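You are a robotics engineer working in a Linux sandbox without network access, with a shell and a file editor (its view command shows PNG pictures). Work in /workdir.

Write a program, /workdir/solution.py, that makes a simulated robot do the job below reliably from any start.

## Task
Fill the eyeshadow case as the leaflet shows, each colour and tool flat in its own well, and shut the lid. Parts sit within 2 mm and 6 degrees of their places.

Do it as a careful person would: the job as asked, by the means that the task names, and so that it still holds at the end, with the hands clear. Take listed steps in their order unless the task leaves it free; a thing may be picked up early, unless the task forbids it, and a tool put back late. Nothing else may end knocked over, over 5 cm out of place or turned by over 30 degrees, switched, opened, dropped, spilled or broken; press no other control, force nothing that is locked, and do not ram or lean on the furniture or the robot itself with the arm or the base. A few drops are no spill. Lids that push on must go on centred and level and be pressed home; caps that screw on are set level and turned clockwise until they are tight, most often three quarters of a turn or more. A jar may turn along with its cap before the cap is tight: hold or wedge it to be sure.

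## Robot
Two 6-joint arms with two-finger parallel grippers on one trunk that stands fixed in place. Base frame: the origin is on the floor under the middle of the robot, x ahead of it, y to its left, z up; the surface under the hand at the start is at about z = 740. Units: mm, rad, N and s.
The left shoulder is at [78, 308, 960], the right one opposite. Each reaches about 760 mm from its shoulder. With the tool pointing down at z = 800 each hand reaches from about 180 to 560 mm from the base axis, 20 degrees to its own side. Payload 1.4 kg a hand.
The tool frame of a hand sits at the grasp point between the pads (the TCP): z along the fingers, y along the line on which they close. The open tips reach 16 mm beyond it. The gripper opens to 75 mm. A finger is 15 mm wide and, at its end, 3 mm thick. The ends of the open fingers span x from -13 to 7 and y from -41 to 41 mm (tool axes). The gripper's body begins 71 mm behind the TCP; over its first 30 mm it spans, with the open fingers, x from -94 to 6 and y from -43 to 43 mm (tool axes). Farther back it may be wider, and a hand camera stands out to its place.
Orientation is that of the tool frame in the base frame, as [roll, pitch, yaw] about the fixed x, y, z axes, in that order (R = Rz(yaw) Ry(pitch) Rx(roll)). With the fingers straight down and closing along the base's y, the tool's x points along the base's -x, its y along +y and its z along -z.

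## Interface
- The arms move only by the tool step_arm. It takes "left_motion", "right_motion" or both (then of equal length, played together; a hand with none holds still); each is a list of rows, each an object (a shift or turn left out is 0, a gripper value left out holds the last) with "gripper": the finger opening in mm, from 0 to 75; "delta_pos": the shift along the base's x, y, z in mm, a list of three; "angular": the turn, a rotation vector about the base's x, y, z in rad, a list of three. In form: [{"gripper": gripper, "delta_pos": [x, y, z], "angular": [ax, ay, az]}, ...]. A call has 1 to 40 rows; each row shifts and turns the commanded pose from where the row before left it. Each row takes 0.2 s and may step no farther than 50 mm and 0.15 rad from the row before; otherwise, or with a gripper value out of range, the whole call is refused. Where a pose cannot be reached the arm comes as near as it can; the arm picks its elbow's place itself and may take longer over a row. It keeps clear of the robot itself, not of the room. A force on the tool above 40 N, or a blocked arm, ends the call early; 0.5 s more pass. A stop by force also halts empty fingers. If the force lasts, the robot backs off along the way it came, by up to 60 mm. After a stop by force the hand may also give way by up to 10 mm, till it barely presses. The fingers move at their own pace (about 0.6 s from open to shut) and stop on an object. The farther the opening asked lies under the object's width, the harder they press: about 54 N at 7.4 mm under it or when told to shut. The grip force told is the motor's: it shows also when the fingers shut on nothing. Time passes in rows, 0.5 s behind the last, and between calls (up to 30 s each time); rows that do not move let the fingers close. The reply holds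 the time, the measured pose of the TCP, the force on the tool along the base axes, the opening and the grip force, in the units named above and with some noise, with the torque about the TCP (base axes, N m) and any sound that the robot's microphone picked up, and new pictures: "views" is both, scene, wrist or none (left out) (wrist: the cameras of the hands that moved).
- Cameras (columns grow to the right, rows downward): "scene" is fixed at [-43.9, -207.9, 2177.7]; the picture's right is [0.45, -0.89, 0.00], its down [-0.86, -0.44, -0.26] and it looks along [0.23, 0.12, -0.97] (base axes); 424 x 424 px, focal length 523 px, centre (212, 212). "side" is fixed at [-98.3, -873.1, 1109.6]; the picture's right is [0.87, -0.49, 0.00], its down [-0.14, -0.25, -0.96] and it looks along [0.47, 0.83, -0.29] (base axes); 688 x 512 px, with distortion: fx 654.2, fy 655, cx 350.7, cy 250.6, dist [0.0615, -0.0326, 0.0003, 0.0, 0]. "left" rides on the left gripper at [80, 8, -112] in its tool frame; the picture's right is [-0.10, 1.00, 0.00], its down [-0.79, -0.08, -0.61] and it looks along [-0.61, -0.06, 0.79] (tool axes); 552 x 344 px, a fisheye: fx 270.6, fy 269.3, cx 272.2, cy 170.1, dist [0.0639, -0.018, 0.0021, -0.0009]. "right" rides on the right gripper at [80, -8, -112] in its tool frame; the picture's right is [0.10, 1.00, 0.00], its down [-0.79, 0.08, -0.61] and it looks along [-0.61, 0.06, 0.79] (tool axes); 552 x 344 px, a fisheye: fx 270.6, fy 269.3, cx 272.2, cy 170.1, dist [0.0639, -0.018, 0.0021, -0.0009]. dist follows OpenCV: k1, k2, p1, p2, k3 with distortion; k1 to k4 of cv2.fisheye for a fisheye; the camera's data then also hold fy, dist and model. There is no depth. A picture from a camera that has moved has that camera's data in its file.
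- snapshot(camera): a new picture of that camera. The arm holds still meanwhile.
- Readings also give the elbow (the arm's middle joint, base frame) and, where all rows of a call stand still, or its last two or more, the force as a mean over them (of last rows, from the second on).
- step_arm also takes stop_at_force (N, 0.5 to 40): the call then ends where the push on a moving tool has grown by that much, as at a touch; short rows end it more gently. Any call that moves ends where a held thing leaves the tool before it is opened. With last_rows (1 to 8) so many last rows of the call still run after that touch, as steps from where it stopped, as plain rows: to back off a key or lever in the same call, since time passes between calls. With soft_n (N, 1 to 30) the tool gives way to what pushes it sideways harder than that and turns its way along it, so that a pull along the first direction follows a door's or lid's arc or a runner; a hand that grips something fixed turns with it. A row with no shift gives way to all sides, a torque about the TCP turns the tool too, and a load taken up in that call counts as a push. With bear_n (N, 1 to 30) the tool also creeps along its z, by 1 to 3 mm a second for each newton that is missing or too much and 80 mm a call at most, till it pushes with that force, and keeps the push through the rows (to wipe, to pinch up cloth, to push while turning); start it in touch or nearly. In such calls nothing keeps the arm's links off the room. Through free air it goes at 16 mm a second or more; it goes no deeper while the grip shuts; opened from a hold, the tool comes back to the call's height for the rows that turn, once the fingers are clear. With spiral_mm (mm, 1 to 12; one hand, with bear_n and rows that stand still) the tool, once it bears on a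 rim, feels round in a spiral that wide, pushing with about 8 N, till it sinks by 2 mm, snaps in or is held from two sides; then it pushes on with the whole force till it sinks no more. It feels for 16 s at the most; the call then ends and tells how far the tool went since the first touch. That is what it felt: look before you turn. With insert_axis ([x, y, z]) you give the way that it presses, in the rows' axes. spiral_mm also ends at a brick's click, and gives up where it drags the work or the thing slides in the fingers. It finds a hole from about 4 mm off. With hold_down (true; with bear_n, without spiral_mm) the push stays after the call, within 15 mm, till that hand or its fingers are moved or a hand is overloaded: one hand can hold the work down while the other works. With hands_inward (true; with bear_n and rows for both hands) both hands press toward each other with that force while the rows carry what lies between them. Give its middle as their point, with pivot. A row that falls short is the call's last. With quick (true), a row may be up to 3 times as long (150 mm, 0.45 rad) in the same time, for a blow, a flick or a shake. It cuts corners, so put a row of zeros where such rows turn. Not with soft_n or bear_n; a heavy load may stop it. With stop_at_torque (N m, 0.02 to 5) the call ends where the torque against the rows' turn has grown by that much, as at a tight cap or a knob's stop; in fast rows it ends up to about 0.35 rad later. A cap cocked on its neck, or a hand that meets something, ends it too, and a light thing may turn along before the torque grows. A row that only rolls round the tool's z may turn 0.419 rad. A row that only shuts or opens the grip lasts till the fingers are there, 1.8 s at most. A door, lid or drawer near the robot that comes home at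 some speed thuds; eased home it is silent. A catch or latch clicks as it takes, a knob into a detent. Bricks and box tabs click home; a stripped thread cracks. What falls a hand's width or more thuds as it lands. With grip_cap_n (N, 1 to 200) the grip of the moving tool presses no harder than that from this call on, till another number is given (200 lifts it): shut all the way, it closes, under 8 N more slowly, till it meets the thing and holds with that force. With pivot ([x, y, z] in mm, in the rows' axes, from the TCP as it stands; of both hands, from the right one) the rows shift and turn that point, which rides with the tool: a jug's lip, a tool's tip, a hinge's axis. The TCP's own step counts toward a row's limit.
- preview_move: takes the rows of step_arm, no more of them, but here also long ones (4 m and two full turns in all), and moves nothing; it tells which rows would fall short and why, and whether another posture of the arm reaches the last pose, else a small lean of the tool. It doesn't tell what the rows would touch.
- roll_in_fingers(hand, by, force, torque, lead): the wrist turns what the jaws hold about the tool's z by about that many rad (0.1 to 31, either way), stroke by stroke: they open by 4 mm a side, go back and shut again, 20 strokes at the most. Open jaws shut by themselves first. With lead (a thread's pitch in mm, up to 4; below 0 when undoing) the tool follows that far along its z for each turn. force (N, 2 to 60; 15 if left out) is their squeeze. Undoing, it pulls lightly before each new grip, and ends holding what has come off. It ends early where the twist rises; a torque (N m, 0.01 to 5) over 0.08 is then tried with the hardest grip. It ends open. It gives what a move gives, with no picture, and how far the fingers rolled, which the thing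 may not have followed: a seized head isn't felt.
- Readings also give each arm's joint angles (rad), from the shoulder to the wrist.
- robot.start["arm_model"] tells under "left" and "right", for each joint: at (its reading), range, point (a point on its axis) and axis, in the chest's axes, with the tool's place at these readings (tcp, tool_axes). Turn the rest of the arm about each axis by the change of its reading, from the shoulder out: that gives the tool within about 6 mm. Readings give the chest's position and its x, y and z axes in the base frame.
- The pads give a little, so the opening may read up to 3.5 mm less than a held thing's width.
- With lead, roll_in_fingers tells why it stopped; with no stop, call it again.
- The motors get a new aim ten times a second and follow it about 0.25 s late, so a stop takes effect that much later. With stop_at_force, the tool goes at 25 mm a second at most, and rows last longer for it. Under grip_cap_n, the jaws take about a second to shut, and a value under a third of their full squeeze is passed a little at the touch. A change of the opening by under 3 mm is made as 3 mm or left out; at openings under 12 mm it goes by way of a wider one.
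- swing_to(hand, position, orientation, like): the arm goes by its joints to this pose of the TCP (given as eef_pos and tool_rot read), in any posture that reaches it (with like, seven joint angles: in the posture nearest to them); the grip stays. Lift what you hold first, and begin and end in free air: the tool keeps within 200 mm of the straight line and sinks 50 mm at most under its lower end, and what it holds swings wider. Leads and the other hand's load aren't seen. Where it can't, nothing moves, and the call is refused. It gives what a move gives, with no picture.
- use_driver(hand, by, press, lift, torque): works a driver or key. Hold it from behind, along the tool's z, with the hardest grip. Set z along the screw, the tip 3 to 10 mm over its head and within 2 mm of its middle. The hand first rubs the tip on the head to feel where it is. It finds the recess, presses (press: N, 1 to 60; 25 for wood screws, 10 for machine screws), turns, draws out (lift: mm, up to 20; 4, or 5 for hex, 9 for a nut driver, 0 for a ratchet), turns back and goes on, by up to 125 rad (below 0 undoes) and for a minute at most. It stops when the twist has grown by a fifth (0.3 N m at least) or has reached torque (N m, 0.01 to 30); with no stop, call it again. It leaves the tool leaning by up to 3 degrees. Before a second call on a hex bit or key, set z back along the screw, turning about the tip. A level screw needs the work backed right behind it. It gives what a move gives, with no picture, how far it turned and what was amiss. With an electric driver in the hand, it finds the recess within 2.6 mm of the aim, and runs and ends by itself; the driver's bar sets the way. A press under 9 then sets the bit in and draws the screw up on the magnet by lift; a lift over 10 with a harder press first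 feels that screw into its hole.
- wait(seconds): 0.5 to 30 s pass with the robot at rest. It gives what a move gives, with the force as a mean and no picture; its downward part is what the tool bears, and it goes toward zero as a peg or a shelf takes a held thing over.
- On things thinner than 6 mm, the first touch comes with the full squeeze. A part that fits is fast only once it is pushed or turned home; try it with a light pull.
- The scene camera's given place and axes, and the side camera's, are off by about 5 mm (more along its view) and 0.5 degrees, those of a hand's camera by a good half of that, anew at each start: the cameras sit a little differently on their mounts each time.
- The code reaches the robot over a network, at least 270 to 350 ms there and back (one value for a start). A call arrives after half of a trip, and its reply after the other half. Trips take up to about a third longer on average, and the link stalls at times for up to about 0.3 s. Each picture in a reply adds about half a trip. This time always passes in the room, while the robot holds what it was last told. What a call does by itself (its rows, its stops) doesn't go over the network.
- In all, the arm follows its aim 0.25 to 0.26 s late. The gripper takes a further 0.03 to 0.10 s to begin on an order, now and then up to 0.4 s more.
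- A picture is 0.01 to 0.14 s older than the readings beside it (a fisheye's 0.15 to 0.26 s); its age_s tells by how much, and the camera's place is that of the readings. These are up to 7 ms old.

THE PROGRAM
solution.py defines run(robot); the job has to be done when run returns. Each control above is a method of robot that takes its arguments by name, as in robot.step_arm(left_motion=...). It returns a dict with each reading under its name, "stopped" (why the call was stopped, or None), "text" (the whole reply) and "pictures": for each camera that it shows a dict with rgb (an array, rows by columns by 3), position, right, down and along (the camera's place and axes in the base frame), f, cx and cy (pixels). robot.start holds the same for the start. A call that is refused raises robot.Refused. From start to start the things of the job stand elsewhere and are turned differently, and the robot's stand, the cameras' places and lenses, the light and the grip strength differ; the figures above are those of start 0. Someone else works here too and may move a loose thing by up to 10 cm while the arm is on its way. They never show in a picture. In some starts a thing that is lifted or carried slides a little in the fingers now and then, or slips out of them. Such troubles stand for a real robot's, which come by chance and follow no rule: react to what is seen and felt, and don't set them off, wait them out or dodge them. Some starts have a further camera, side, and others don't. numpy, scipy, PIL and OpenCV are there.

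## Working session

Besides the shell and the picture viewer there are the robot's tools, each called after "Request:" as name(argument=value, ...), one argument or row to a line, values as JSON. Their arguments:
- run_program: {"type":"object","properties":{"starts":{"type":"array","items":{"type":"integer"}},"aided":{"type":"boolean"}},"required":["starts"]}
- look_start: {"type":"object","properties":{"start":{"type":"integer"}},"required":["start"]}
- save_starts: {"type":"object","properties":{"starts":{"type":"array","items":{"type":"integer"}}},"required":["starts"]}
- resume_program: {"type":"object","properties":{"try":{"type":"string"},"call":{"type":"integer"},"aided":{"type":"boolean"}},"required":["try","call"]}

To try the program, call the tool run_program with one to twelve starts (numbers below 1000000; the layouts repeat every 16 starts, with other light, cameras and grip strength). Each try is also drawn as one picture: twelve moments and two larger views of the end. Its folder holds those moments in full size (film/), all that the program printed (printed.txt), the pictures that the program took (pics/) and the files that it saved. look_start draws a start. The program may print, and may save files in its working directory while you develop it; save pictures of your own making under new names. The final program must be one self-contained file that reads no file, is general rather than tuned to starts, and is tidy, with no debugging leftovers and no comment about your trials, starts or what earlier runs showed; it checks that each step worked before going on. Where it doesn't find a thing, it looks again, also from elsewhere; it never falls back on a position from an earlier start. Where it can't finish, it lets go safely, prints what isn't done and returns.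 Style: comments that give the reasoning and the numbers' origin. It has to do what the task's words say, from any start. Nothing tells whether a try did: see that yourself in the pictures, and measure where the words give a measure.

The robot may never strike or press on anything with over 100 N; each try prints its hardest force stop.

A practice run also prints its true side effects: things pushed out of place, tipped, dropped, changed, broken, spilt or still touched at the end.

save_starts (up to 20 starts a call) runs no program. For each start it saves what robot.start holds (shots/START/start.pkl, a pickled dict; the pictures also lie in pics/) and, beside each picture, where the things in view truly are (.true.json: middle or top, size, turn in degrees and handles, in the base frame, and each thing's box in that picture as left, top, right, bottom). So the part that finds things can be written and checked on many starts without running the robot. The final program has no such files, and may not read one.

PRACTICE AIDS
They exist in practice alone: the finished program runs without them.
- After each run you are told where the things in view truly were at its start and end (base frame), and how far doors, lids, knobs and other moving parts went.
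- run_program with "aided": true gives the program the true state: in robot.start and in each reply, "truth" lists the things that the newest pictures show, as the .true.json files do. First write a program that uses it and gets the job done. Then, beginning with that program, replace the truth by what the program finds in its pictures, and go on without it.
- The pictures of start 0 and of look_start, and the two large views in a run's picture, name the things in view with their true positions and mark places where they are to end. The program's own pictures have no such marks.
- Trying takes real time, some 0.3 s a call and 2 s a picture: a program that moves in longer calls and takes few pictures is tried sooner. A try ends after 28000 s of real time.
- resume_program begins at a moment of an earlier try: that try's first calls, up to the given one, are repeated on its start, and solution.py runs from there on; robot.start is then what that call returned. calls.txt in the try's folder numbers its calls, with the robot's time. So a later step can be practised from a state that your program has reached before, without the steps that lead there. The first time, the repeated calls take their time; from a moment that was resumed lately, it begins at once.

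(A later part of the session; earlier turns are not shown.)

```bash
cd /workdir/runs; grep "calibrated" 012_start7/log.txt; grep -v "note\|  settle\| trim \| sight " 012_start7/log.txt | cut -c1-140 | awk '$1>50' | head -150
```

```text
23 53 calibrated left 0.50 [-18.39  -3.66  -0.09   0.46   1.71   0.55   5.63   2.27 -10.43  -0.04  -0.74  -0.62  -3.63   0.83   1.34  -0.07  -0.09  -0.09]
49 123 calibrated right 0.33 [-12.79 -14.45  -1.37  -0.6   -0.25   2.25   0.94   3.57  -3.58  -0.39  -0.38  -0.36  -1.71   0.11   4.33   0.01   0.31  -0.1 ]
57 152 found applicator [ 131.77 -236.88    6.02] [-0. -0.  1.] -2.30 True 1.04
57 152 plan applicator 0.85 (right (-1 12) 0.66) True
60 165 touch -1.27 [-1.84 -0.6  -7.79]
64 175 closed 7.80 41.30 [ 0.06 -0.24  0.67]
65 176 held [ 0.83  0.32 10.66] [-0.18  0.   -0.98] moved [-0.34  1.83  0.01] [ 1.68  0.01 -0.22] grow 0.03 1.00
69 187 held [ 0.81  0.3  10.47] [-0.19 -0.   -0.98] moved [-0.3  -0.02  0.19] [-0.28 -0.   -0.02] grow 0.21 1.00
70 190   peck rt [ 0.47  1.59 -1.12] xy [-0.83  1.43] tilt [-0.1  0.1] yaw -0.26 tips 1.44
71 192   slide rt [ 0.24 -0.86 -1.31] xy [ 0.79 -0.42] tilt [ 0.5 -0.5] yaw -0.42 tips 1.15
72 196   peck rt [ 0.52  0.14 -1.18] xy [0.26 0.47] tilt [ 0.2 -0.3] yaw -0.38 tips 1.34
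73 198   slide rt [ 0.59 -0.34 -0.13] xy [0.65 0.2 ] tilt [-0.3 -0.5] yaw -0.40 tips 2.37
74 201   peck rt [ 0.56 -0.34 -1.17] xy [0.63 0.17] tilt [ 0.1 -0.2] yaw -0.40 tips 1.38
75 203   slide rt [ 0.79 -0.01 -0.43] xy [0.55 0.57] tilt [-0.9 -0.6] yaw -0.49 tips 1.98
77 207 held [ 0.88  0.58 10.46] [-0.18  0.   -0.98] moved [-0.58 -0.06 -0.01] [ 0.32 -0.   -0.26] grow 0.03 0.93
78 210   peck rt [-0.17 -0.02 -1.48] xy [-0.1  -0.14] tilt [0.2 0. ] yaw -0.34 tips 1.10
79 213   slide rt [ 0.62 -0.23 -1.17] xy [0.6  0.29] tilt [0.7 0.8] yaw -0.33 tips 1.39
80 216   peck rt [-0.89  0.03 -1.37] xy [-0.63 -0.63] tilt [0.1 0.1] yaw -0.26 tips 1.23
81 218   slide rt [-0.31 -0.18 -1.5 ] xy [-0.08 -0.35] tilt [0.5 0.5] yaw -0.16 tips 1.07
82 222   peck rt [-0.83  0.18 -1.27] xy [-0.7  -0.48] tilt [0.2 0.1] yaw -0.15 tips 1.30
83 224   slide rt [ 1.35 -1.46 -1.5 ] xy [ 1.99 -0.02] tilt [0.6 0.5] yaw -0.15 tips 1.06
85 227 held [ 0.86  0.15 10.24] [-0.2  -0.   -0.98] moved [-0.14 -0.03  0.22] [-0.92 -0.   -0.29] grow 0.41 1.00
86 231   peck rt [-0.35  1.96 -1.21] xy [-1.66  1.1 ] tilt [0.1 0. ] yaw -0.18 tips 1.09
87 233   slide rt [-0.08 -0.24 -0.88] xy [ 0.12 -0.22] tilt [ 0.8 -0.4] yaw -0.03 tips 1.30
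88 236   peck rt [-0.78 -0.05 -1.1 ] xy [-0.49 -0.6 ] tilt [0.3 0.2] yaw -0.12 tips 1.18
89 239   slide rt [ 0.29 -0.15 -0.97] xy [0.31 0.11] tilt [0.7 1. ] yaw -0.36 tips 1.31
90 242   peck rt [-2.17 -0.36 -1.25] xy [-1.24 -1.82] tilt [0.2 0.4] yaw -0.09 tips 1.07
91 244   slide rt [-1.36 -0.11 -0.88] xy [-0.86 -1.06] tilt [0.7 1. ] yaw -0.49 tips 1.40
92 246 put down [  23.  -294.    14.6] [ 0.37 -0.12  0.92] 0.89
99 265 found applicator [  14.88 -290.67    1.69] [-0.  0.  1.] -7.60 True 1.12
99 265 plan applicator 0.06 (right (-1 0) 0.00) True
102 275 touch -0.83 [ 1.93 -0.79 -3.06]
105 282 closed 8.10 42.40 [ 1.18 -0.31  0.48]
106 284 held [1.28 0.22 9.47] [ 0.02  0.   -1.  ] moved [ 0.97 -0.06  0.01] [-0.45 -1.45 -0.08] grow -0.21 1.00
110 295 held [1.22 0.14 8.95] [ 0.03  0.   -1.  ] moved [-0.14  0.07  0.52] [ 0.16 -0.   -0.31] grow 0.01 1.00
111 298   peck rt [-0.89  0.12 -0.07] xy [-0.7  -0.56] tilt [0.2 0.2] yaw -0.66 tips 1.68
112 300   slide rt [ 1.38 -0.41  0.21] xy [1.25 0.72] tilt [0.7 0.8] yaw -0.31 tips 1.84
113 304   peck rt [-0.29 -0.53 -0.32] xy [ 0.19 -0.57] tilt [0.1 0. ] yaw -0.35 tips 1.46
114 306   slide rt [0.92 1.55 0.48] xy [-0.5   1.74] tilt [-0.2  1.1] yaw -0.64 tips 2.15
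115 309   peck rt [ 0.08  1.45 -0.1 ] xy [-1.    1.05] tilt [-0.4  0.3] yaw -0.31 tips 1.62
116 311   slide rt [ 0.21 -0.87 -0.22] xy [ 0.78 -0.45] tilt [ 0.3 -0.3] yaw -0.15 tips 1.56
118 315 held [1.25 0.19 8.84] [ 0.03  0.   -1.  ] moved [-0.19 -0.02  0.11] [ 0.13 -0.   -0.2 ] grow 0.01 1.00
119 318   peck rt [-1.77  0.02 -0.26] xy [-1.23 -1.28] tilt [0.3 0.2] yaw -0.28 tips 1.36
120 320   slide rt [-0.27  0.12  0.26] xy [-0.28 -0.11] tilt [1.  1.1] yaw -0.28 tips 1.71
121 324   peck rt [ 1.13  0.28 -0.23] xy [0.57 1.01] tilt [0.1 0. ] yaw -0.35 tips 1.43
122 326   slide rt [ 0.77 -0.56  0.55] xy [0.94 0.17] tilt [-0.5 -0.6] yaw -0.38 tips 2.22
123 329   peck rt [ 0.43 -0.59 -0.16] xy [ 0.73 -0.09] tilt [0.1 0.1] yaw -0.39 tips 1.49
124 331   slide rt [0.56 0.32 0.95] xy [0.16 0.62] tilt [-0.5 -0.1] yaw -0.43 tips 2.57
126 335 held [1.26 0.3  8.64] [ 0.02  0.   -1.  ] moved [-0.3  -0.    0.19] [-0.6   0.    0.01] grow 0.17 1.00
127 339   peck rt [-1.98  0.91 -0.08] xy [-2.02 -0.81] tilt [0.2 0.3] yaw -0.23 tips 1.40
128 341   slide rt [ 1.05 -1.77  0.03] xy [ 2.01 -0.45] tilt [0.7 0.9] yaw -0.10 tips 1.39
129 344   peck rt [-0.49 -0.43 -0.32] xy [-0.02 -0.66] tilt [0.1 0.1] yaw -0.35 tips 1.19
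130 346   slide rt [0.19 0.86 0.05] xy [-0.5   0.73] tilt [0.6 0.9] yaw -0.68 tips 1.42
131 350   peck rt [-2.09  0.52 -0.24] xy [-1.82 -1.16] tilt [0.2 0.3] yaw -0.44 tips 1.23
132 352   slide rt [-0.52 -1.28 -0.24] xy [ 0.57 -1.26] tilt [0.8 1.1] yaw -0.21 tips 1.08
133 354 put down [  23.   -294.      2.81] [-0.04  0.01  1.  ] 0.46
140 372 found applicator [  25.81 -294.74    1.73] [-0.  0.  1.] -7.60 True 1.19
140 372 plan applicator 0.06 (right (-1 0) 0.00) True
143 382 touch -0.80 [-0.52  0.37 -3.11]
147 392 closed 8.10 41.50 [-0.06  0.02  0.97]
148 393 held [-0.03  0.2   9.96] [ 0.02  0.   -1.  ] moved [ 1.   -0.12  0.01] [-0.48 -1.42 -0.32] grow -0.18 1.00
152 404 held [-0.09  0.21  9.42] [ 0.02 -0.   -1.  ] moved [-0.21  0.07  0.54] [-0.15  0.   -0.24] grow 0.07 1.00
153 408   peck rt [ 0.63  0.47 -0.61] xy [0.09 0.78] tilt [-0.2  0.1] yaw -0.37 tips 1.70
154 410   slide rt [ 0.51 -0.75 -0.03] xy [ 0.9  -0.15] tilt [-0.7 -1.1] yaw 0.13 tips 2.30
155 414   peck rt [-1.05 -0.09 -0.72] xy [-0.66 -0.82] tilt [-0.1 -0. ] yaw -0.09 tips 1.60
156 416   slide rt [-0.6   0.11 -0.86] xy [-0.49 -0.36] tilt [0.7 1. ] yaw -0.35 tips 1.31
157 419   peck rt [ 0.16  0.17 -0.91] xy [-0.02  0.24] tilt [-0.1 -0.1] yaw -0.36 tips 1.42
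158 421   slide rt [ 0.19 -0.63 -0.32] xy [ 0.58 -0.29] tilt [-0.2 -0.4] yaw 0.14 tips 2.01
160 425 held [-0.03  0.25  9.35] [ 0.03  0.   -1.  ] moved [-0.25 -0.06  0.08] [ 0.54 -0.   -0.21] grow 0.01 1.00
161 428   peck rt [ 0.29 -0.05 -0.63] xy [0.24 0.18] tilt [-0.2  0.1] yaw -0.26 tips 1.56
162 430   slide rt [ 0.1  -0.07  0.2 ] xy [0.12 0.03] tilt [-0.9 -0.7] yaw -0.26 tips 2.36
163 434   peck rt [-0.75 -0.14 -0.75] xy [-0.41 -0.64] tilt [-0.   0.3] yaw -0.26 tips 1.44
164 436   slide rt [-0.04  0.01 -0.43] xy [-0.03 -0.02] tilt [0.5 0.9] yaw -0.26 tips 1.66
165 439   peck rt [ 0.65  0.04 -0.68] xy [0.41 0.5 ] tilt [-0.3 -0.1] yaw -0.14 tips 1.51
166 441   slide rt [ 0.57 -0.73 -0.09] xy [ 0.92 -0.09] tilt [-0.7 -0.7] yaw -0.27 tips 2.09
168 445 held [0.03 0.25 9.44] [ 0.03 -0.   -1.  ] moved [-0.25 -0.06 -0.09] [-0.04 -0.   -0.28] grow 0.01 1.00
169 448   peck rt [ 1.13  0.39 -0.99] xy [0.5  1.09] tilt [-0.2  0. ] yaw -0.34 tips 1.30
170 450   slide rt [ 1.25 -0.41 -0.51] xy [1.16 0.62] tilt [-0.7 -1.1] yaw -0.01 tips 1.80
171 454   peck rt [ 0.81 -0.58 -1.24] xy [0.98 0.19] tilt [-0.1 -0.3] yaw -0.12 tips 1.07
172 456   slide rt [ 1.01  0.28 -0.58] xy [0.49 0.92] tilt [-1.  -0.1] yaw 0.01 tips 1.61
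173 459   peck rt [ 1.39  1.67 -1.27] xy [-0.25  2.15] tilt [-0.2 -0.3] yaw -0.17 tips 1.04
174 461   slide rt [ 1.56 -0.93 -0.44] xy [1.75 0.49] tilt [-0.4 -0.6] yaw -0.01 tips 1.87
175 463 put down [  23.   -294.      3.59] [-0.06  0.02  1.  ] 0.44
182 482 found applicator [  21.93 -294.29    2.01] [-0.  0.  1.] -7.60 True 1.21
182 482 plan applicator 0.06 (right (-1 0) 0.00) True
185 491 touch -0.72 [ 2.21 -1.72 -3.27]
189 506 closed 8.10 22.20 [0.39 0.46 0.45]
190 507 held [0.65 0.05 9.45] [ 0.02  0.   -1.  ] moved [ 0.51 -0.11  0.  ] [-0.24 -0.76 -0.2 ] grow -0.22 1.00
194 518 held [0.55 0.14 8.77] [ 0.01 -0.   -1.  ] moved [-0.14  0.12  0.68] [-0.28 -0.   -0.26] grow 0.06 0.93
195 522   peck rt [0.66 0.1  0.04] xy [0.38 0.55] tilt [-0.2 -0.2] yaw -0.50 tips 1.75
196 524   slide rt [ 0.6  -0.23  0.65] xy [0.58 0.28] tilt [-0.5 -0.6] yaw -0.12 tips 2.35
197 527   peck rt [-0.24 -0.3   0.13] xy [ 0.05 -0.38] tilt [-0.1 -0.1] yaw -0.12 tips 1.84
198 529   slide rt [0.33 1.38 0.  ] xy [-0.77  1.19] tilt [0.2 0.5] yaw -0.39 tips 1.65
199 532   peck rt [-1.08  1.39 -0.11] xy [-1.75  0.17] tilt [0.  0.1] yaw -0.28 tips 1.59
200 534   slide rt [ 0.12 -1.71 -0.03] xy [ 1.33 -1.09] tilt [0.7 0.6] yaw -0.09 tips 1.54
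202 538 held [0.59 0.2  8.91] [-0. -0. -1.] moved [-0.2  -0.05 -0.13] [-1.02  0.01 -0.15] grow 0.19 1.00
203 542   peck rt [ 0.09  0.66 -0.78] xy [-0.42  0.51] tilt [-0.3 -0. ] yaw -0.18 tips 1.06
204 544   slide rt [ 0.1  -1.04 -0.82] xy [ 0.82 -0.64] tilt [-0.  -0.2] yaw 0.09 tips 1.05
205 547   peck rt [-1.68 -0.42 -0.67] xy [-0.86 -1.51] tilt [-0.1  0.4] yaw -0.24 tips 1.21
206 549   slide rt [-0.67 -0.31 -0.54] xy [-0.24 -0.7 ] tilt [0.7 1.4] yaw -0.23 tips 1.17
207 552   peck rt [ 1.37  0.17 -0.57] xy [0.82 1.11] tilt [-0.2  0.1] yaw -0.32 tips 1.30
208 555   slide rt [ 1.38 -0.73 -0.1 ] xy [1.48 0.5 ] tilt [-0.6 -0.7] yaw 0.13 tips 1.64
210 558 held [0.63 0.17 8.79] [-0.01  0.   -1.  ] moved [-0.17 -0.04  0.12] [-0.14  0.    0.07] grow 0.20 1.00
211 562   peck rt [ 0.04  0.22 -0.15] xy [-0.13  0.18] tilt [-0.2 -0.2] yaw -0.36 tips 1.56
212 564   slide rt [ 0.2  -0.78 -0.37] xy [ 0.7  -0.39] tilt [ 0.  -0.3] yaw -0.02 tips 1.35
213 568   peck rt [-0.7   0.53 -0.24] xy [-0.87 -0.14] tilt [-0.   0.2] yaw -0.42 tips 1.53
214 570   slide rt [-0.11 -0.53 -0.21] xy [ 0.31 -0.44] tilt [0.6 0.6] yaw -0.05 tips 1.48
215 573   peck rt [-1.89 -0.7  -0.33] xy [-0.79 -1.85] tilt [-0.1  0.2] yaw -0.31 tips 1.43
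216 575   slide rt [-1.37 -0.21  0.17] xy [-0.8  -1.14] tilt [0.7 1.2] yaw -0.32 tips 1.80
217 577 put down [  23.   -294.      1.83] [ 0.01 -0.    1.  ] 0.43
224 596 found applicator [  26.22 -294.72    1.51] [-0.  0.  1.] -7.60 True 1.14
224 596 plan applicator 0.06 (right (-1 0) 0.00) True
227 605 touch -0.71 [ 0.07  0.41 -2.75]
229 610 closed 8.10 41.40 [0.23 0.57 0.78]
230 611 held [0.55 0.29 9.79] [ 0.03 -0.   -1.  ] moved [0.51 0.15 0.  ] [-0.37 -1.16  0.09] grow -0.24 1.00
234 622 held [0.49 0.3  9.47] [ 0.01  0.   -1.  ] moved [-0.3   0.07  0.31] [-1.17  0.    0.04] grow 0.09 1.00
235 626   peck rt [-0.95  0.91 -0.81] xy [-1.32 -0.07] tilt [-0.   0.3] yaw -0.38 tips 1.60
236 628   slide rt [ 0.63 -1.27 -0.55] xy [ 1.35 -0.41] tilt [0.7 0.6] yaw -0.19 tips 1.74
237 631   peck rt [ 0.8  -1.18 -1.03] xy [ 1.41 -0.24] tilt [ 0.1 -0.1] yaw -0.31 tips 1.41
238 633   slide rt [ 0.48 -0.43 -0.44] xy [0.64 0.05] tilt [-0.6  0.4] yaw 0.01 tips 1.90
239 636   peck rt [-0.14  0.94 -0.72] xy [-0.77  0.54] tilt [-0.1  0.2] yaw -0.21 tips 1.69
240 638   slide rt [-0.07 -1.51 -1.26] xy [ 1.05 -1.09] tilt [ 0.3 -0. ] yaw 0.02 tips 1.14
242 642 held [0.51 0.23 9.38] [ 0.01 -0.   -1.  ] moved [-0.23 -0.02  0.1 ] [ 0.13 -0.    0.25] grow 0.06 1.00
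243 646   peck rt [-0.2  -0.25 -0.84] xy [ 0.05 -0.31] tilt [ 0.  -0.1] yaw -0.64 tips 1.50
244 648   slide rt [-0.01  0.74 -0.26] xy [-0.54  0.5 ] tilt [0.2 1. ] yaw -0.68 tips 1.98
245 651   peck rt [-0.66  1.34 -0.73] xy [-1.42  0.44] tilt [-0.2  0.1] yaw -0.42 tips 1.57
246 653   slide rt [ 0.6  -2.06 -0.76] xy [ 1.91 -0.98] tilt [ 0.5 -0. ] yaw 0.12 tips 1.52
247 657   peck rt [ 0.49 -0.13 -0.69] xy [0.43 0.26] tilt [-0.3  0.1] yaw -0.41 tips 1.61
248 659   slide rt [0.71 0.2  0.03] xy [0.34 0.66] tilt [-0.8 -0.5] yaw -0.54 tips 2.32
250 663 held [0.54 0.32 9.16] [ 0.02 -0.   -1.  ] moved [-0.32 -0.02  0.22] [ 0.49 -0.    0.3 ] grow 0.04 1.00
251 666   peck rt [ 1.02  0.28 -0.52] xy [0.49 0.93] tilt [-0.4 -0.2] yaw -0.47 tips 1.53
252 668   slide rt [ 1.33 -0.57  0.04] xy [1.33 0.58] tilt [-0.7 -0.9] yaw 0.27 tips 2.10
253 671   peck rt [ 0.94 -0.08 -0.31] xy [0.7  0.63] tilt [-0.5 -0.2] yaw -0.47 tips 1.72
254 674   slide rt [ 1.01 -0.15  0.12] xy [0.8  0.63] tilt [-1.1 -1. ] yaw -0.08 tips 2.15
255 677   peck rt [ 0.88  0.03 -0.13] xy [0.58 0.66] tilt [-0.3 -0.1] yaw -0.34 tips 1.91
256 679   slide rt [ 0.88 -0.7  -0.05] xy [1.11 0.16] tilt [-0.6 -0.7] yaw -0.13 tips 2.01
257 681 put down [  23.   -294.      2.68] [-0.03  0.01  1.  ] 0.44
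264 699 found applicator [  24.68 -295.09    1.59] [-0.  0.  1.] -7.60 True 1.15
264 699 plan applicator 0.06 (right (-1 0) 0.00) True
267 709 touch -0.67 [ 1.69  0.1  -2.83]
270 721 closed 8.50 24.40 [0.56 0.4  0.31]
271 722 held [-0.29  0.28  9.3 ] [ 0.03  0.   -1.  ] moved [ 1.73 -0.25  0.01] [-0.54 -1.72 -0.1 ] grow -0.06 1.00
275 733 held [-0.29  0.39  8.75] [ 0.04  0.   -1.  ] moved [-0.39  0.02  0.55] [ 0.56 -0.   -0.31] grow 0.00 1.00
276 737   peck rt [-0.58  0.33  0.36] xy [-0.64 -0.19] tilt [0.1 0.2] yaw -0.42 tips 1.94
277 739   slide rt [-0.   -0.67  0.16] xy [ 0.48 -0.46] tilt [0.9 0.4] yaw 0.03 tips 1.61
278 742   peck rt [-2.14  0.61  0.1 ] xy [-1.92 -1.13] tilt [0.1 0.5] yaw -0.36 tips 1.66
279 744   slide rt [-0.34 -1.    0.32] xy [ 0.49 -0.93] tilt [0.8 1.3] yaw -0.01 tips 1.73
280 747   peck rt [-1.79 -1.36  0.16] xy [-0.24 -2.24] tilt [0.2 0.8] yaw -0.30 tips 1.69
281 749   slide rt [-1.02  0.14  0.1 ] xy [-0.8  -0.65] tilt [0.4 1.1] yaw -0.53 tips 1.59
283 753 held [-0.28  0.29  8.59] [ 0.03 -0.   -1.  ] moved [-0.29 -0.    0.17] [-0.67 -0.   -0.1 ] grow 0.16 1.00
284 757   peck rt [-3.79  0.5   0.18] xy [-2.97 -2.4 ] tilt [0.4 0.6] yaw -0.42 tips 1.57
285 759   slide rt [-2.84 -1.62 -0.13] xy [-0.78 -3.17] tilt [1.1 1.2] yaw -0.32 tips 1.14
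```

```bash
cd /workdir/runs; grep "calibrated" 012_start5/log.txt; grep -v "note\|  settle\| trim \| sight \|peck\|slide\| held " 012_start5/log.txt | cut -c1-150 | awk '$1>50' | head -120; echo; grep -v "note\|  settle\| trim \| sight \|peck\|slide\| held " 012_start7/log.txt | cut -c1-150 | awk '$1>330' | head -50
```

```text
23 54 calibrated left 0.28 [ 3.02  2.48  0.16  0.91  0.97 -0.59 -2.17  2.06  0.61 -0.29 -0.67 -0.21 -1.55  0.73  4.36  0.14  0.   -0.33]
49 127 calibrated right 0.36 [-9.5  -4.   -0.32  0.13 -0.27  2.74 -0.3   3.16 -3.29 -0.96 -0.63 -0.46  4.12 -0.95 -3.11  0.16  0.1  -0.18]
57 163 found applicator [ 131.85 -237.14    6.15] [ 0. -0.  1.] -2.30 True 0.98
57 163 plan applicator 1.43 (right (-1 12) 1.22) True
60 176 touch -0.92 [-2.35 -0.54 -5.74]
65 189 closed 8.30 26.70 [-0.06  0.87 -3.6 ]
82 230 sits? applicator 1 rise 0.36 off 3.67 [ 0.44 -3.64  0.11] [-0.   -0.28] 0.65 1.00
84 234 sits? applicator 2 rise 1.67 off 5.42 [ 1.21 -5.75  0.91] [ 0.03 -1.43] 0.42 1.00
88 245 found applicator [-66.06  79.26   8.58] [0.   0.01 1.  ] 0.00 True 0.95
88 245 plan applicator 0.54 (right (-1 0) 0.17) True
92 254 closed 7.90 28.30 [-0.13 -1.45  0.72]
100 271 sits? applicator 1 rise 0.59 off 1.34 [-0.08 -1.34  0.3 ] [-0.   -0.47] 0.59 0.98
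102 276 sits? applicator 2 rise 0.12 off 1.73 [-0.75 -2.74  2.18] [ 0.06 -3.16] 0.17 1.00
102 276 DONE applicator
106 291 found brush [ 177.78 -236.8     6.82] [ 0.   -0.01  1.  ] -2.30 True 1.75
106 291 plan brush 5.59 (right (-1 0) 5.48) True
109 305 touch 1.08 [ 4.57  1.67 -1.16]
114 318 closed 2.20 0.10 [2.72 1.76 5.83]
120 335 found brush [ 193.26 -237.34    1.03] [ 0. -0.  1.] -7.60 True 1.62
120 335 plan brush inf None False
120 335 FAILED brush no hand can take the brush
122 342 found pencil [  86.69 -235.99    6.7 ] [-0.  0.  1.] -2.30 True 0.95
122 342 plan pencil 4.76 (right (1 0) 0.71) False
125 353 touch -1.57 [-2.92  2.76 -6.93]
130 366 closed 8.30 28.10 [ 0.26  1.64 -0.24]
133 372 put down [   2.   -210.      4.78] [-0.09 -0.01  1.  ] 0.55
140 390 found pencil [  -2.02 -210.42    0.73] [0. 0. 1.] -7.60 True 1.00
140 390 plan pencil 4.04 (right (1 0) 0.14) False
143 399 touch -1.49 [ 0.98 -0.41 -3.39]
146 407 closed 7.90 28.50 [-1.01  0.68  0.23]
149 412 put down [   2.   -210.      4.65] [0.09 0.01 1.  ] 0.40
157 430 found pencil [  -4.68 -211.24    0.7 ] [0. 0. 1.] -7.60 True 1.09
157 430 plan pencil 4.11 (right (1 0) 0.21) False
160 440 touch -0.91 [ 0.74 -0.49 -2.89]
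162 444 closed 7.90 29.30 [-0.91 -0.65  0.45]
165 450 put down [   2.   -210.      5.35] [0.11 0.01 0.99] 0.40
172 466 found pencil [  -2.08 -211.4     0.83] [0. 0. 1.] -7.60 True 1.04
172 466 plan pencil 1.64 (right (1 0) 0.01) True
175 475 touch -1.02 [ 1.86  0.54 -2.93]
178 482 closed 7.90 29.40 [-0.56  1.16  0.3 ]
187 503 sits? pencil 1 rise 7.67 off 0.93 [0.53 0.76 3.21] [-0.02 -6.06] 0.25 1.00
189 510 sits? pencil 2 rise 5.79 off 1.06 [0.08 1.03 2.71] [-0.02 -4.4 ] 0.25 1.00
195 526 found pencil [-68.66 -84.35   9.22] [-0.   -0.01  1.  ] 0.00 True 1.31
195 526 plan pencil 0.31 (right (-1 0) 0.14) True
202 546 closed 7.90 29.40 [0.67 0.54 6.05]
210 562 sits? pencil no outline
212 567 sits? pencil no outline
216 578 found pencil [-65.12 -87.24   2.37] [-0.  0.  1.] -7.60 True 1.49
216 578 plan pencil inf None False
216 578 FAILED pencil no hand can take the pencil
218 584 found pearl [ -86.53 -296.13    2.28] [-0.    0.01  1.  ] -7.60 True 2.16
218 584 plan pearl 2.69 (right (2 33) 1.35) True
221 593 touch -3.74 [ 3.68  0.63 -7.86]
226 606 closed 47.50 43.00 [-1.07 -0.15  0.37]
240 640 put down [   2.   -210.      8.28] [-0.04  0.64  0.77] 3.43
261 694 found pearl [  -3.37 -212.29    1.2 ] [ 0. -0.  1.] -7.60 True 4.50
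261 694 plan pearl 2.68 (right (0 33) 1.70) True
264 705 touch -1.02 [ 2.17  2.64 -4.31]
269 718 closed 47.90 44.10 [-0.62  0.51  0.59]
280 744 sits? pearl no outline
282 749 sits? pearl 1 rise 0.59 off 0.69 [ 0.27 -0.63  0.31] [0.67 0.3 ] 0.72 1.00
282 749 DONE pearl
284 754 found champagne [  35.43 -319.35    1.18] [0. 0. 1.] -7.60 True 2.87
284 754 plan champagne 1.40 (right (0 21) 0.82) True
287 764 touch -2.37 [ 1.01  2.56 -5.43]
291 774 closed 47.90 44.10 [ 1.58 -0.71  0.84]
302 800 sits? champagne 1 rise 0.65 off 1.12 [-0.36 -1.06  0.51] [ 0.46 -0.5 ] 0.96 0.95
302 800 DONE champagne
304 806 found rose [ -80.34 -238.84    1.17] [0. 0. 1.] -7.60 True 3.81
304 806 plan rose 1.31 (right (2 14) 0.91) True
307 815 touch -2.98 [ 0.35 -0.07 -6.37]
310 823 closed 47.90 48.90 [ 0.16 -0.34  0.93]
319 844 sits? rose 1 rise 1.08 off 0.26 [-0.2  -0.16  0.71] [0.84 0.78] 0.93 0.96
319 844 DONE rose
323 853 found bronze [-123.    -40.94   -6.51] [-0.35 -0.02  0.94] -19.60 False 2.94
323 853 plan bronze 8.98 (right (3 -15) 4.57) False
327 865 closed 27.00 49.70 [-0.84 -1.27 -0.16]
330 870 put down [ -40.   -210.     13.38] [-0.53 -0.02  0.85] 0.93
337 887 found bronze [ -29.29 -207.5     1.4 ] [ 0. -0.  1.] -7.60 True 1.75
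337 887 plan bronze 3.80 (right (1 0) 0.07) False
340 895 touch -1.33 [ 5.02  0.04 -4.72]
342 900 closed 27.00 48.80 [ 1.24 -0.35  1.03]
345 905 put down [ -19.   -210.      2.11] [ 0.02 -0.01  1.  ] 0.23
352 921 found bronze [ -19.   -210.05    1.39] [-0. -0.  1.] -7.60 True 2.31
352 921 plan bronze 3.76 (right (1 0) 0.07) False
355 930 touch -1.35 [-0.85 -0.23 -4.76]
357 935 closed 27.00 49.00 [ 0.23  1.18 -0.37]
360 941 put down [ -19.   -210.      2.65] [0.05 0.   1.  ] 0.19
367 956 found bronze [ -21.67 -209.59    1.27] [0. 0. 1.] -7.60 True 1.60
367 956 plan bronze 3.77 (right (1 0) 0.07) False
370 965 touch -1.22 [ 2.45 -0.74 -4.45]
375 979 closed 27.00 48.80 [-0.76  0.53 -0.46]
378 984 put down [ -19.   -210.      2.31] [0.03 0.01 1.  ] 0.20
385 999 found bronze [ -18.73 -211.18    1.46] [-0. -0.  1.] -7.60 True 1.44
385 999 plan bronze 3.77 (right (1 0) 0.07) False
388 1009 touch -1.10 [ 2.14  1.27 -4.63]
391 1017 closed 27.00 48.60 [ 1.29  1.2  -0.01]
394 1022 put down [ -19.   -210.      2.85] [0.06 0.01 1.  ] 0.20
401 1037 found bronze [ -20.   -210.51    1.41] [ 0. -0.  1.] -7.60 True 1.75
401 1037 plan bronze 3.77 (right (1 0) 0.07) False
404 1046 touch -1.23 [ 1.62  0.19 -4.66]
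406 1052 closed 27.00 49.00 [-1.25  0.39  1.08]
409 1057 put down [ -19.   -210.      1.88] [ 0.02 -0.01  1.  ] 0.20
414 1067 FAILED bronze the bronze does not go into its well
421 1090 found white [ 75.9  220.42   1.33] [ 0. -0.  1.] -7.60 True 2.07
421 1090 plan white 1.18 (left (0 21) 0.79) True
424 1099 touch -1.98 [ 0.44 -1.49 -5.33]
426 1104 closed 25.60 42.90 [ 0.55 -1.22 -0.54]
437 1128 sits? white no outline
439 1133 sits? white 1 rise 0.92 off 1.17 [0.43 1.09 0.41] [-0.78  1.8 ] -0.14 0.83
439 1133 DONE white
441 1138 found yellow [163.36 316.09   1.36] [-0. -0.  1.] -7.60 True 2.03
441 1138 plan yellow 2.22 (left (0 33) 1.30) True
444 1148 touch -1.82 [ 3.28 -2.17 -5.27]
449 1161 closed 25.60 39.60 [-0.72 -1.02 -2.98]
478 1233 sits? yellow 1 rise 5.09 off 0.53 [-0.32 -0.43  2.39] [10.8   0.89] 0.85 0.96
486 1262 found yellow [ 7.31 65.65 11.42] [0.19 0.02 0.98] 0.00 False 2.83
486 1262 plan yellow 6.04 (left (0 30) 0.64) False
490 1272 closed 25.20 30.20 [ 2.53 -2.54  2.1 ]
493 1278 put down [-40.   189.     8.57] [0.31 0.82 0.48] 1.92
504 1307 found yellow [-41.04 176.89   0.41] [0.01 0.   1.  ] -7.60 True 1.94
504 1307 plan yellow 1.16 (left (0 21) 0.79) True

337 890 sits? pencil 1 rise 0.14 off 2.27 [-0.75 -2.14  0.03] [-0.   -0.11] 0.21 0.95
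339 895 sits? pencil 2 rise 0.22 off 3.11 [-0.52 -3.33  1.44] [ 0.01 -2.23] 0.43 1.00
345 910 found pencil [-66.21 -87.87   6.62] [0.   0.03 1.  ] -3.80 False 0.99
345 910 plan pencil 6.36 (right (-1 -12) 0.28) False
352 930 closed 7.80 42.20 [1.11 0.7  2.24]
355 936 put down [-40.   252.    15.52] [-0.22 -0.35  0.91] 2.58
363 958 found pencil [-41.08 256.43   0.83] [0. 0. 1.] -7.60 True 1.11
363 958 plan pencil 3.14 (left (1 24) 2.64) True
366 969 touch -3.05 [-2.69  0.53 -4.93]
368 974 closed 7.80 41.50 [-0.22  0.26 -0.3 ]
396 1044 put down [-40.   252.    24.52] [ 0.62 -0.35  0.7 ] 1.57
403 1062 found pencil [-54.39 259.28   0.79] [ 0. -0.  1.] -7.60 True 2.44
403 1062 plan pencil 2.01 (right (-1 0) 1.15) True
407 1078 touch 3.31 [2.2  1.73 1.34]
412 1091 closed 4.10 0.00 [2.5  6.44 7.58]
419 1114 found pencil [-53.64 259.99   0.5 ] [ 0. -0.  1.] -7.60 True 1.85
419 1114 plan pencil 3.16 (right (-1 0) 2.31) True
423 1130 touch 3.38 [2.09 1.24 1.43]
428 1143 closed 1.90 0.00 [ 0.51  5.14 10.55]
435 1165 found pencil [-52.98 260.83   0.72] [ 0. -0.  1.] -7.60 True 1.80
435 1165 plan pencil 2.50 (right (-1 0) 1.65) True
439 1182 touch 3.15 [0.98 0.84 1.27]
441 1187 closed 7.80 41.20 [-0.41  1.85  3.35]
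450 1207 sits? pencil 1 rise 0.63 off 0.39 [-0.07 -0.39  0.33] [ 0.  -0.5] 0.41 1.00
452 1212 sits? pencil 2 rise 0.62 off 0.49 [-0.25 -0.55  0.5 ] [ 0.   -0.73] 0.23 1.00
452 1212 DONE pencil
454 1216 found pearl [ -51.25 -230.31    2.14] [0. 0. 1.] -7.60 True 2.87
454 1216 plan pearl 0.19 (right (2 0) 0.08) True
457 1225 touch -0.92 [ 4.64  0.21 -5.06]
461 1235 closed 47.70 45.50 [2.05 1.9  0.87]
472 1260 sits? pearl 1 rise 1.23 off 0.30 [-0.3  -0.01  0.64] [0.5  1.16] 0.71 0.82
472 1260 DONE pearl
474 1266 found champagne [ -69.01 -306.01    1.24] [-0.  0.  1.] -7.60 True 2.33
474 1266 plan champagne 0.20 (right (0 0) 0.07) True
477 1274 touch -0.60 [ 3.22 -1.31 -3.8 ]
480 1282 closed 48.10 45.90 [ 1.29  0.11 -0.12]
490 1304 sits? champagne 1 rise 2.58 off 1.31 [-1.18 -0.59  1.19] [-3.14 -1.26] -0.12 0.79
492 1309 sits? champagne 2 rise 0.58 off 0.34 [-0.15 -0.43  0.39] [ 0.98 -0.22] 0.80 1.00
492 1309 DONE champagne
496 1320 found rose [-123.15   10.35   -4.47] [-0.44  0.01  0.9 ] -19.60 False 2.34
496 1320 plan rose 5.62 (right (0 -30) 0.45) False
500 1331 closed 48.10 50.50 [-0.02  0.13  0.66]
503 1337 put down [ -40.   -231.      8.88] [-0.69  0.1   0.71] 1.67
513 1361 found rose [ -33.8  -231.5     1.39] [0. 0. 1.] -7.60 True 1.19
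513 1361 plan rose 0.76 (right (1 0) 0.38) True
516 1369 touch -1.25 [ 1.8  -0.27 -4.43]
521 1382 closed 27.00 40.40 [ 3.49  0.98 -1.76]
527 1400 CAP
527 1400 END cpu 52.17
```

```bash
cd /workdir/runs; awk '($1>=57&&$1<=66)||($1>=106&&$1<=114)||($1>=195&&$1<=206)||($1>=441&&$1<=449)' 012_start5/log.txt | grep -v note | cut -c1-200; echo;  awk '($1>=403&&$1<=412)||($1>=516&&$1<=521)' 012_start7/log.txt | grep -v note | cut -c1-200; grep -h "TEXT\|STOP" 012_start*/log.txt | cut -c1-200 | head
```

```text
57 163 found applicator [ 131.85 -237.14    6.15] [ 0. -0.  1.] -2.30 True 0.98
57 163 plan applicator 1.43 (right (-1 12) 1.22) True
59 172 sight [ 131.14 -237.14    6.09] [0.09 1.38 0.  ] [ 0.23  0.   -0.25] 1.00 -0.08
60 176   settle [-2.35 -0.53 -1.  ] [ 1.5   1.91 -6.63 -3.33  2.08 -0.75] [  5.  28.  16. -30.  12.   9.] [ 0.  1.  1. -1.  0.  0.]
60 176 touch -0.92 [-2.35 -0.54 -5.74]
60 176 sight [ 131.14 -237.14    6.09] [0.2  2.18 0.01] [ 0.42  0.   -0.26] 1.00 -0.04
61 179   settle [-3.05 -0.1  -3.02] [  0.78   1.59 -13.82   2.69   2.36  -2.47] [ 4. 20.  0. -8. 10.  7.] [ 0.  1.  1. -1.  0.  0.]
62 182   settle [-2.   -0.08 -2.23] [ 0.78 -2.58 -2.59 -2.87  2.36 -2.47] [  7.  17.   5. -12.  11.   8.] [ 0.  1.  1. -1.  0.  0.]
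63 184   settle [-0.47 -0.21 -1.25] [ 0.61 -4.3   4.07 -2.92  0.9  -2.47] [  6.  14.   9. -13.  10.   7.] [ 0.  1.  1. -1.  0.  0.]
64 187   settle [-0.31  0.87 -3.91] [ -1.34 -15.6   16.38  -7.81   0.9   -2.47] [  4.  -0.  25. -21.  10.   6.] [ 0.  1.  1. -1.  0.  0.]
65 189 closed 8.30 26.70 [-0.06  0.87 -3.6 ]
66 190 held [0.33 0.55 6.37] [-0.18  0.   -0.98] moved [-0.56  2.52  0.02] [ 1.79 -0.   -0.13] grow 0.07 1.00
106 291 found brush [ 177.78 -236.8     6.82] [ 0.   -0.01  1.  ] -2.30 True 1.75
106 291 plan brush 5.59 (right (-1 0) 5.48) True
108 301 sight [ 175.95 -236.81    6.43] [-2.17 -0.25 -0.01] [-0.36 -0.   -0.05] 0.91 -0.01
109 305   settle [4.57 1.66 1.18] [-1.44 -8.24 16.53  6.26  2.66 -3.97] [  4.  12.   1. -20.  12.   7.] [ 0.  1. -0. -1.  0.  0.]
109 305 touch 1.08 [ 4.57  1.67 -1.16]
109 305 sight [ 175.95 -236.81    6.43] [-2.49 -0.8  -0.01] [-0.48 -0.   -0.11] 0.88 -0.04
110 308   settle [5.7  2.28 8.89] [-2.27  6.88 15.13  0.9   2.8  -3.79] [  4.  17.  -0. -11.  13.   4.] [ 0.  1. -0. -1.  0.  0.]
111 310   settle [1.7  0.81 2.82] [-2.64 -0.46  9.99 -4.8  -5.33 -1.93] [  2.  14.   0. -14.   5.   7.] [ 0.  1. -0. -1.  0.  0.]
112 313   settle [1.4  0.78 1.91] [-2.64 -2.08 10.05 -4.83 -5.33 -2.45] [  2.  11.   5. -19.   6.   5.] [ 0.  1. -0. -1.  0.  0.]
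113 316   settle [3.01 1.79 6.12] [-2.64 10.44 -1.57  7.56 -0.04 -0.58] [  4.  23. -11.  -6.  11.   8.] [ 0.  1. -0. -1.  0.  0.]
114 318 closed 2.20 0.10 [2.72 1.76 5.83]
195 526 found pencil [-68.66 -84.35   9.22] [-0.   -0.01  1.  ] 0.00 True 1.31
195 526 plan pencil 0.31 (right (-1 0) 0.14) True
197 532 trim [ 9.72  3.42  0.35 -4.37 -0.77 -0.46 -0.27  0.14 -0.  ] 0.52
197 532 sight [-68.66 -84.35   9.22] [5.23 3.75 0.  ] [-0.   -0.02  2.6 ] 0.88 0.50
198 535   settle [ 0.72 -1.47  5.14] [ -0.23  10.27   3.72 -10.84 -10.02  -2.84] [  5.  24.  13. -24.   3.   9.] [ 0.  1.  1. -1.  0.  0.]
199 538   settle [ 0.8  -0.98  5.23] [ -0.23   9.96   5.17 -12.89  -6.66   0.54] [  6.  29.  16. -31.   2.  12.] [ 0.  1.  1. -1.  0.  0.]
200 541   settle [ 1.77 -0.4   5.02] [ -0.23   7.52   9.31 -12.81  -4.12  -2.25] [  7.  31.  24. -38.   4.   8.] [ 0.  1.  1. -1.  0.  0.]
201 544   settle [ 0.63 -0.23  4.56] [ -4.39   9.23   2.46  -8.77 -12.25  -2.02] [  2.  37.  21. -33.  -7.  10.] [ 0.  1.  1. -1.  0.  0.]
202 546 closed 7.90 29.40 [0.67 0.54 6.05]
203 547 held [-1.08  0.82 15.01] [ 0.13  0.   -0.99] moved [-0.8   2.51  0.03] [ 7.13 -0.04 -0.07] grow 0.62 1.00
205 552   settle [-1.52 -0.38 -2.89] [ -2.65 -10.09   1.86  -2.2   -7.96  -3.49] [  1.  22.  21. -27.  -5.   6.] [ 0.  1.  1. -1.  0.  0.]
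206 553 trim [-9.43 -1.65 -0.47 -0.95 -0.16 -0.14 -0.06  0.13  0.01] 0.83
206 553 held [-0.57  0.66 14.96] [ 0.19  0.   -0.98] moved [-0.66 -0.5   0.14] [ 3.02  0.01 -0.31] grow 0.40 1.00
441 1138 found yellow [163.36 316.09   1.36] [-0. -0.  1.] -7.60 True 2.03
441 1138 plan yellow 2.22 (left (0 33) 1.30) True
443 1144 sight [163.36 316.09   1.36] [-2.92 -0.14 -0.01] [-0.04  0.24  0.  ] 1.00 -0.65
444 1148   settle [ 3.43 -1.93 -1.92] [-2.61 -8.75  4.47 16.76  1.84 -1.8 ] [  2.  19. -13.  -1.  11.   2.] [ 0.  1. -0. -1.  0.  0.]
444 1148 touch -1.82 [ 3.28 -2.17 -5.27]
444 1148 sight [163.36 316.09   1.36] [-0.09 -0.49 -0.  ] [-0.07  0.21  0.  ] 1.00 -0.39
445 1151   settle [-2.53 -1.96 -2.41] [ -2.35   4.38 -16.77   6.89   3.13  -1.59] [ 5. 20. -9.  0. 15.  3.] [ 0.  1.  1. -1.  0.  0.]
446 1153   settle [-3.1  -1.73 -3.3 ] [ -2.35   8.38 -29.19  17.34   1.64  -2.01] [  4.  26. -21.  11.  14.   2.] [ 0.  1.  1. -1.  0.  0.]
447 1156   settle [-3.37 -0.93 -3.68] [ -2.35   9.2  -32.45  19.75  -2.87  -0.99] [  2.  31. -25.  13.   9.   4.] [ 0.  1.  1. -1.  0.  0.]
448 1159   settle [-1.11 -1.   -3.69] [-2.35 -3.57 -6.94  7.05 -2.87 -2.42] [ 5. 23. -0.  1.  9.  1.] [ 0.  1.  1. -1.  0.  0.]
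449 1161 closed 25.60 39.60 [-0.72 -1.02 -2.98]

403 1062 found pencil [-54.39 259.28   0.79] [ 0. -0.  1.] -7.60 True 2.44
403 1062 plan pencil 2.01 (right (-1 0) 1.15) True
406 1074 sight [-54.39 259.28   0.79] [1.59 1.46 0.01] [ 0.17  0.31 -0.02] 0.87 0.16
407 1078   settle [ 2.61 -1.02  3.35] [ -3.04 -24.57  59.43 -36.15 -17.3   -8.05] [  8.  -2.  84. -76.   1.   9.] [ 0.  1.  1. -1.  0.  0.]
407 1078 touch 3.31 [2.2  1.73 1.34]
407 1078 sight [-54.39 259.28   0.79] [2.78 0.98 0.01] [ 0.25  0.44 -0.18] 1.00 0.10
408 1081   settle [ 1.76  0.88 -1.09] [ -5.51 -22.09  37.47 -17.06 -13.13  -6.05] [  8.  -8.  54. -41.   8.  14.] [ 0.  1.  1. -1.  0.  0.]
409 1084   settle [ 0.08  0.3  -1.37] [ -3.44 -24.57  41.85 -27.79  -9.18  -0.63] [  9. -10.  57. -52.   5.  18.] [ 0.  1.  1. -1.  0.  0.]
410 1086   settle [ 1.72  1.18 -0.89] [ -3.63 -39.13  73.68 -43.44  -5.4   -4.9 ] [  5. -25.  89. -68.   7.  12.] [ 0.  1.  1. -1.  0.  0.]
411 1089   settle [ 2.71  1.25 -1.18] [ -3.63 -43.82  82.   -45.54  -5.4   -0.04] [  7. -28.  96. -68.   4.  17.] [ 0.  1.  1. -1.  0.  0.]
412 1091 closed 4.10 0.00 [2.5  6.44 7.58]
516 1369   settle [ 1.82  0.02 -0.96] [ -7.29   1.64  -5.28  16.16 -11.2   -5.25] [  5.  36. -19. -18.   8.  13.] [ 0.  1. -0. -1.  0.  0.]
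516 1369 touch -1.25 [ 1.8  -0.27 -4.43]
516 1369 sight [ -33.8  -231.5     1.39] [-0.26  0.01  0.  ] [-0.33  0.17 -0.09] 0.95 -0.12
517 1372   settle [ 3.48 -0.4   0.17] [-5.47  4.28 -3.11 17.58 -8.97 -1.65] [ 12.  21. -19.  10.  13.  20.] [ 0.  1. -0. -1.  0.  0.]
518 1375   settle [ 2.51  0.09 -0.58] [-5.47  0.65 -2.35 14.27 -7.02 -4.54] [  9.  19. -20.   6.  12.  15.] [ 0.  1. -0. -1.  0.  0.]
519 1377   settle [ 2.9   0.45 -0.38] [-6.88  1.88 -3.06 16.13 -7.02 -4.95] [  3.  20. -21.   5.   7.  12.] [ 0.  1. -0. -1.  0.  0.]
520 1380   settle [ 4.27  1.43 -0.86] [-6.88 -1.78 -1.67 22.03  0.04 -2.93] [  5.  18. -22.  14.  14.  15.] [ 0.  1. -0. -1.  0.  0.]
521 1382 closed 27.00 40.40 [ 3.49  0.98 -1.76]
243 650 TEXT (stopped in row 4 (right hand): the held thing left the tool; the commanded pose is now the measured one)
243 650 STOPPED stopped in row 4 (right hand): the held thing left the tool; the commanded pose is now the measured one right [  -3.31 -208.59   19.29] [ 0.01 -0.34 -0.94] [ 16.  52.  81.  51. 107. -7
```

```bash
cd /workdir/runs; python3 - <<'EOF'
import re,numpy as np
for s in (12,7,5):
    L=[l for l in open(f'012_start{s}/log.txt') if '  settle' in l]
    A=[]
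    for l in L:
        v=[np.array(x.split(),float) for x in re.findall(r'\[([^\]]*)\]',l)]
        A.append(np.r_[v[0],v[1]])
    A=np.array(A); ok=A[:,2]>-2.2
    print(s,len(A),'abs pct 50/80/95 of r,t:',np.percentile(np.abs(A[:,:2]),[50,80,95],axis=0).T.round(1).tolist(), 'joint',np.percentile(np.abs(A[:,3:]),80,axis=0).round(1))
EOF
```

```text
12 127 abs pct 50/80/95 of r,t: [[0.8, 1.8, 2.8], [0.6, 1.3, 2.1]] joint [3.4 6.  7.3 7.8 4.2 3.7]
7 162 abs pct 50/80/95 of r,t: [[0.9, 2.3, 4.0], [0.5, 1.2, 1.7]] joint [ 3.5  7.  10.3 10.4  5.2  4.1]
5 127 abs pct 50/80/95 of r,t: [[1.5, 2.9, 4.9], [0.9, 1.9, 2.6]] joint [ 3.7  8.7 10.4 11.1  5.5  3.9]
```

```bash
cd /workdir; sed -n '405,413p' runs/012_start7/calls.txt | cut -c1-300
```

```text
405 1073.1 s step_arm
406 1074.1 s step_arm
407 1078.2 s step_arm
408 1081.0 s step_arm
409 1083.7 s step_arm
410 1086.4 s step_arm
411 1089.1 s step_arm
412 1091.3 s step_arm
413 1093.2 s step_arm
```

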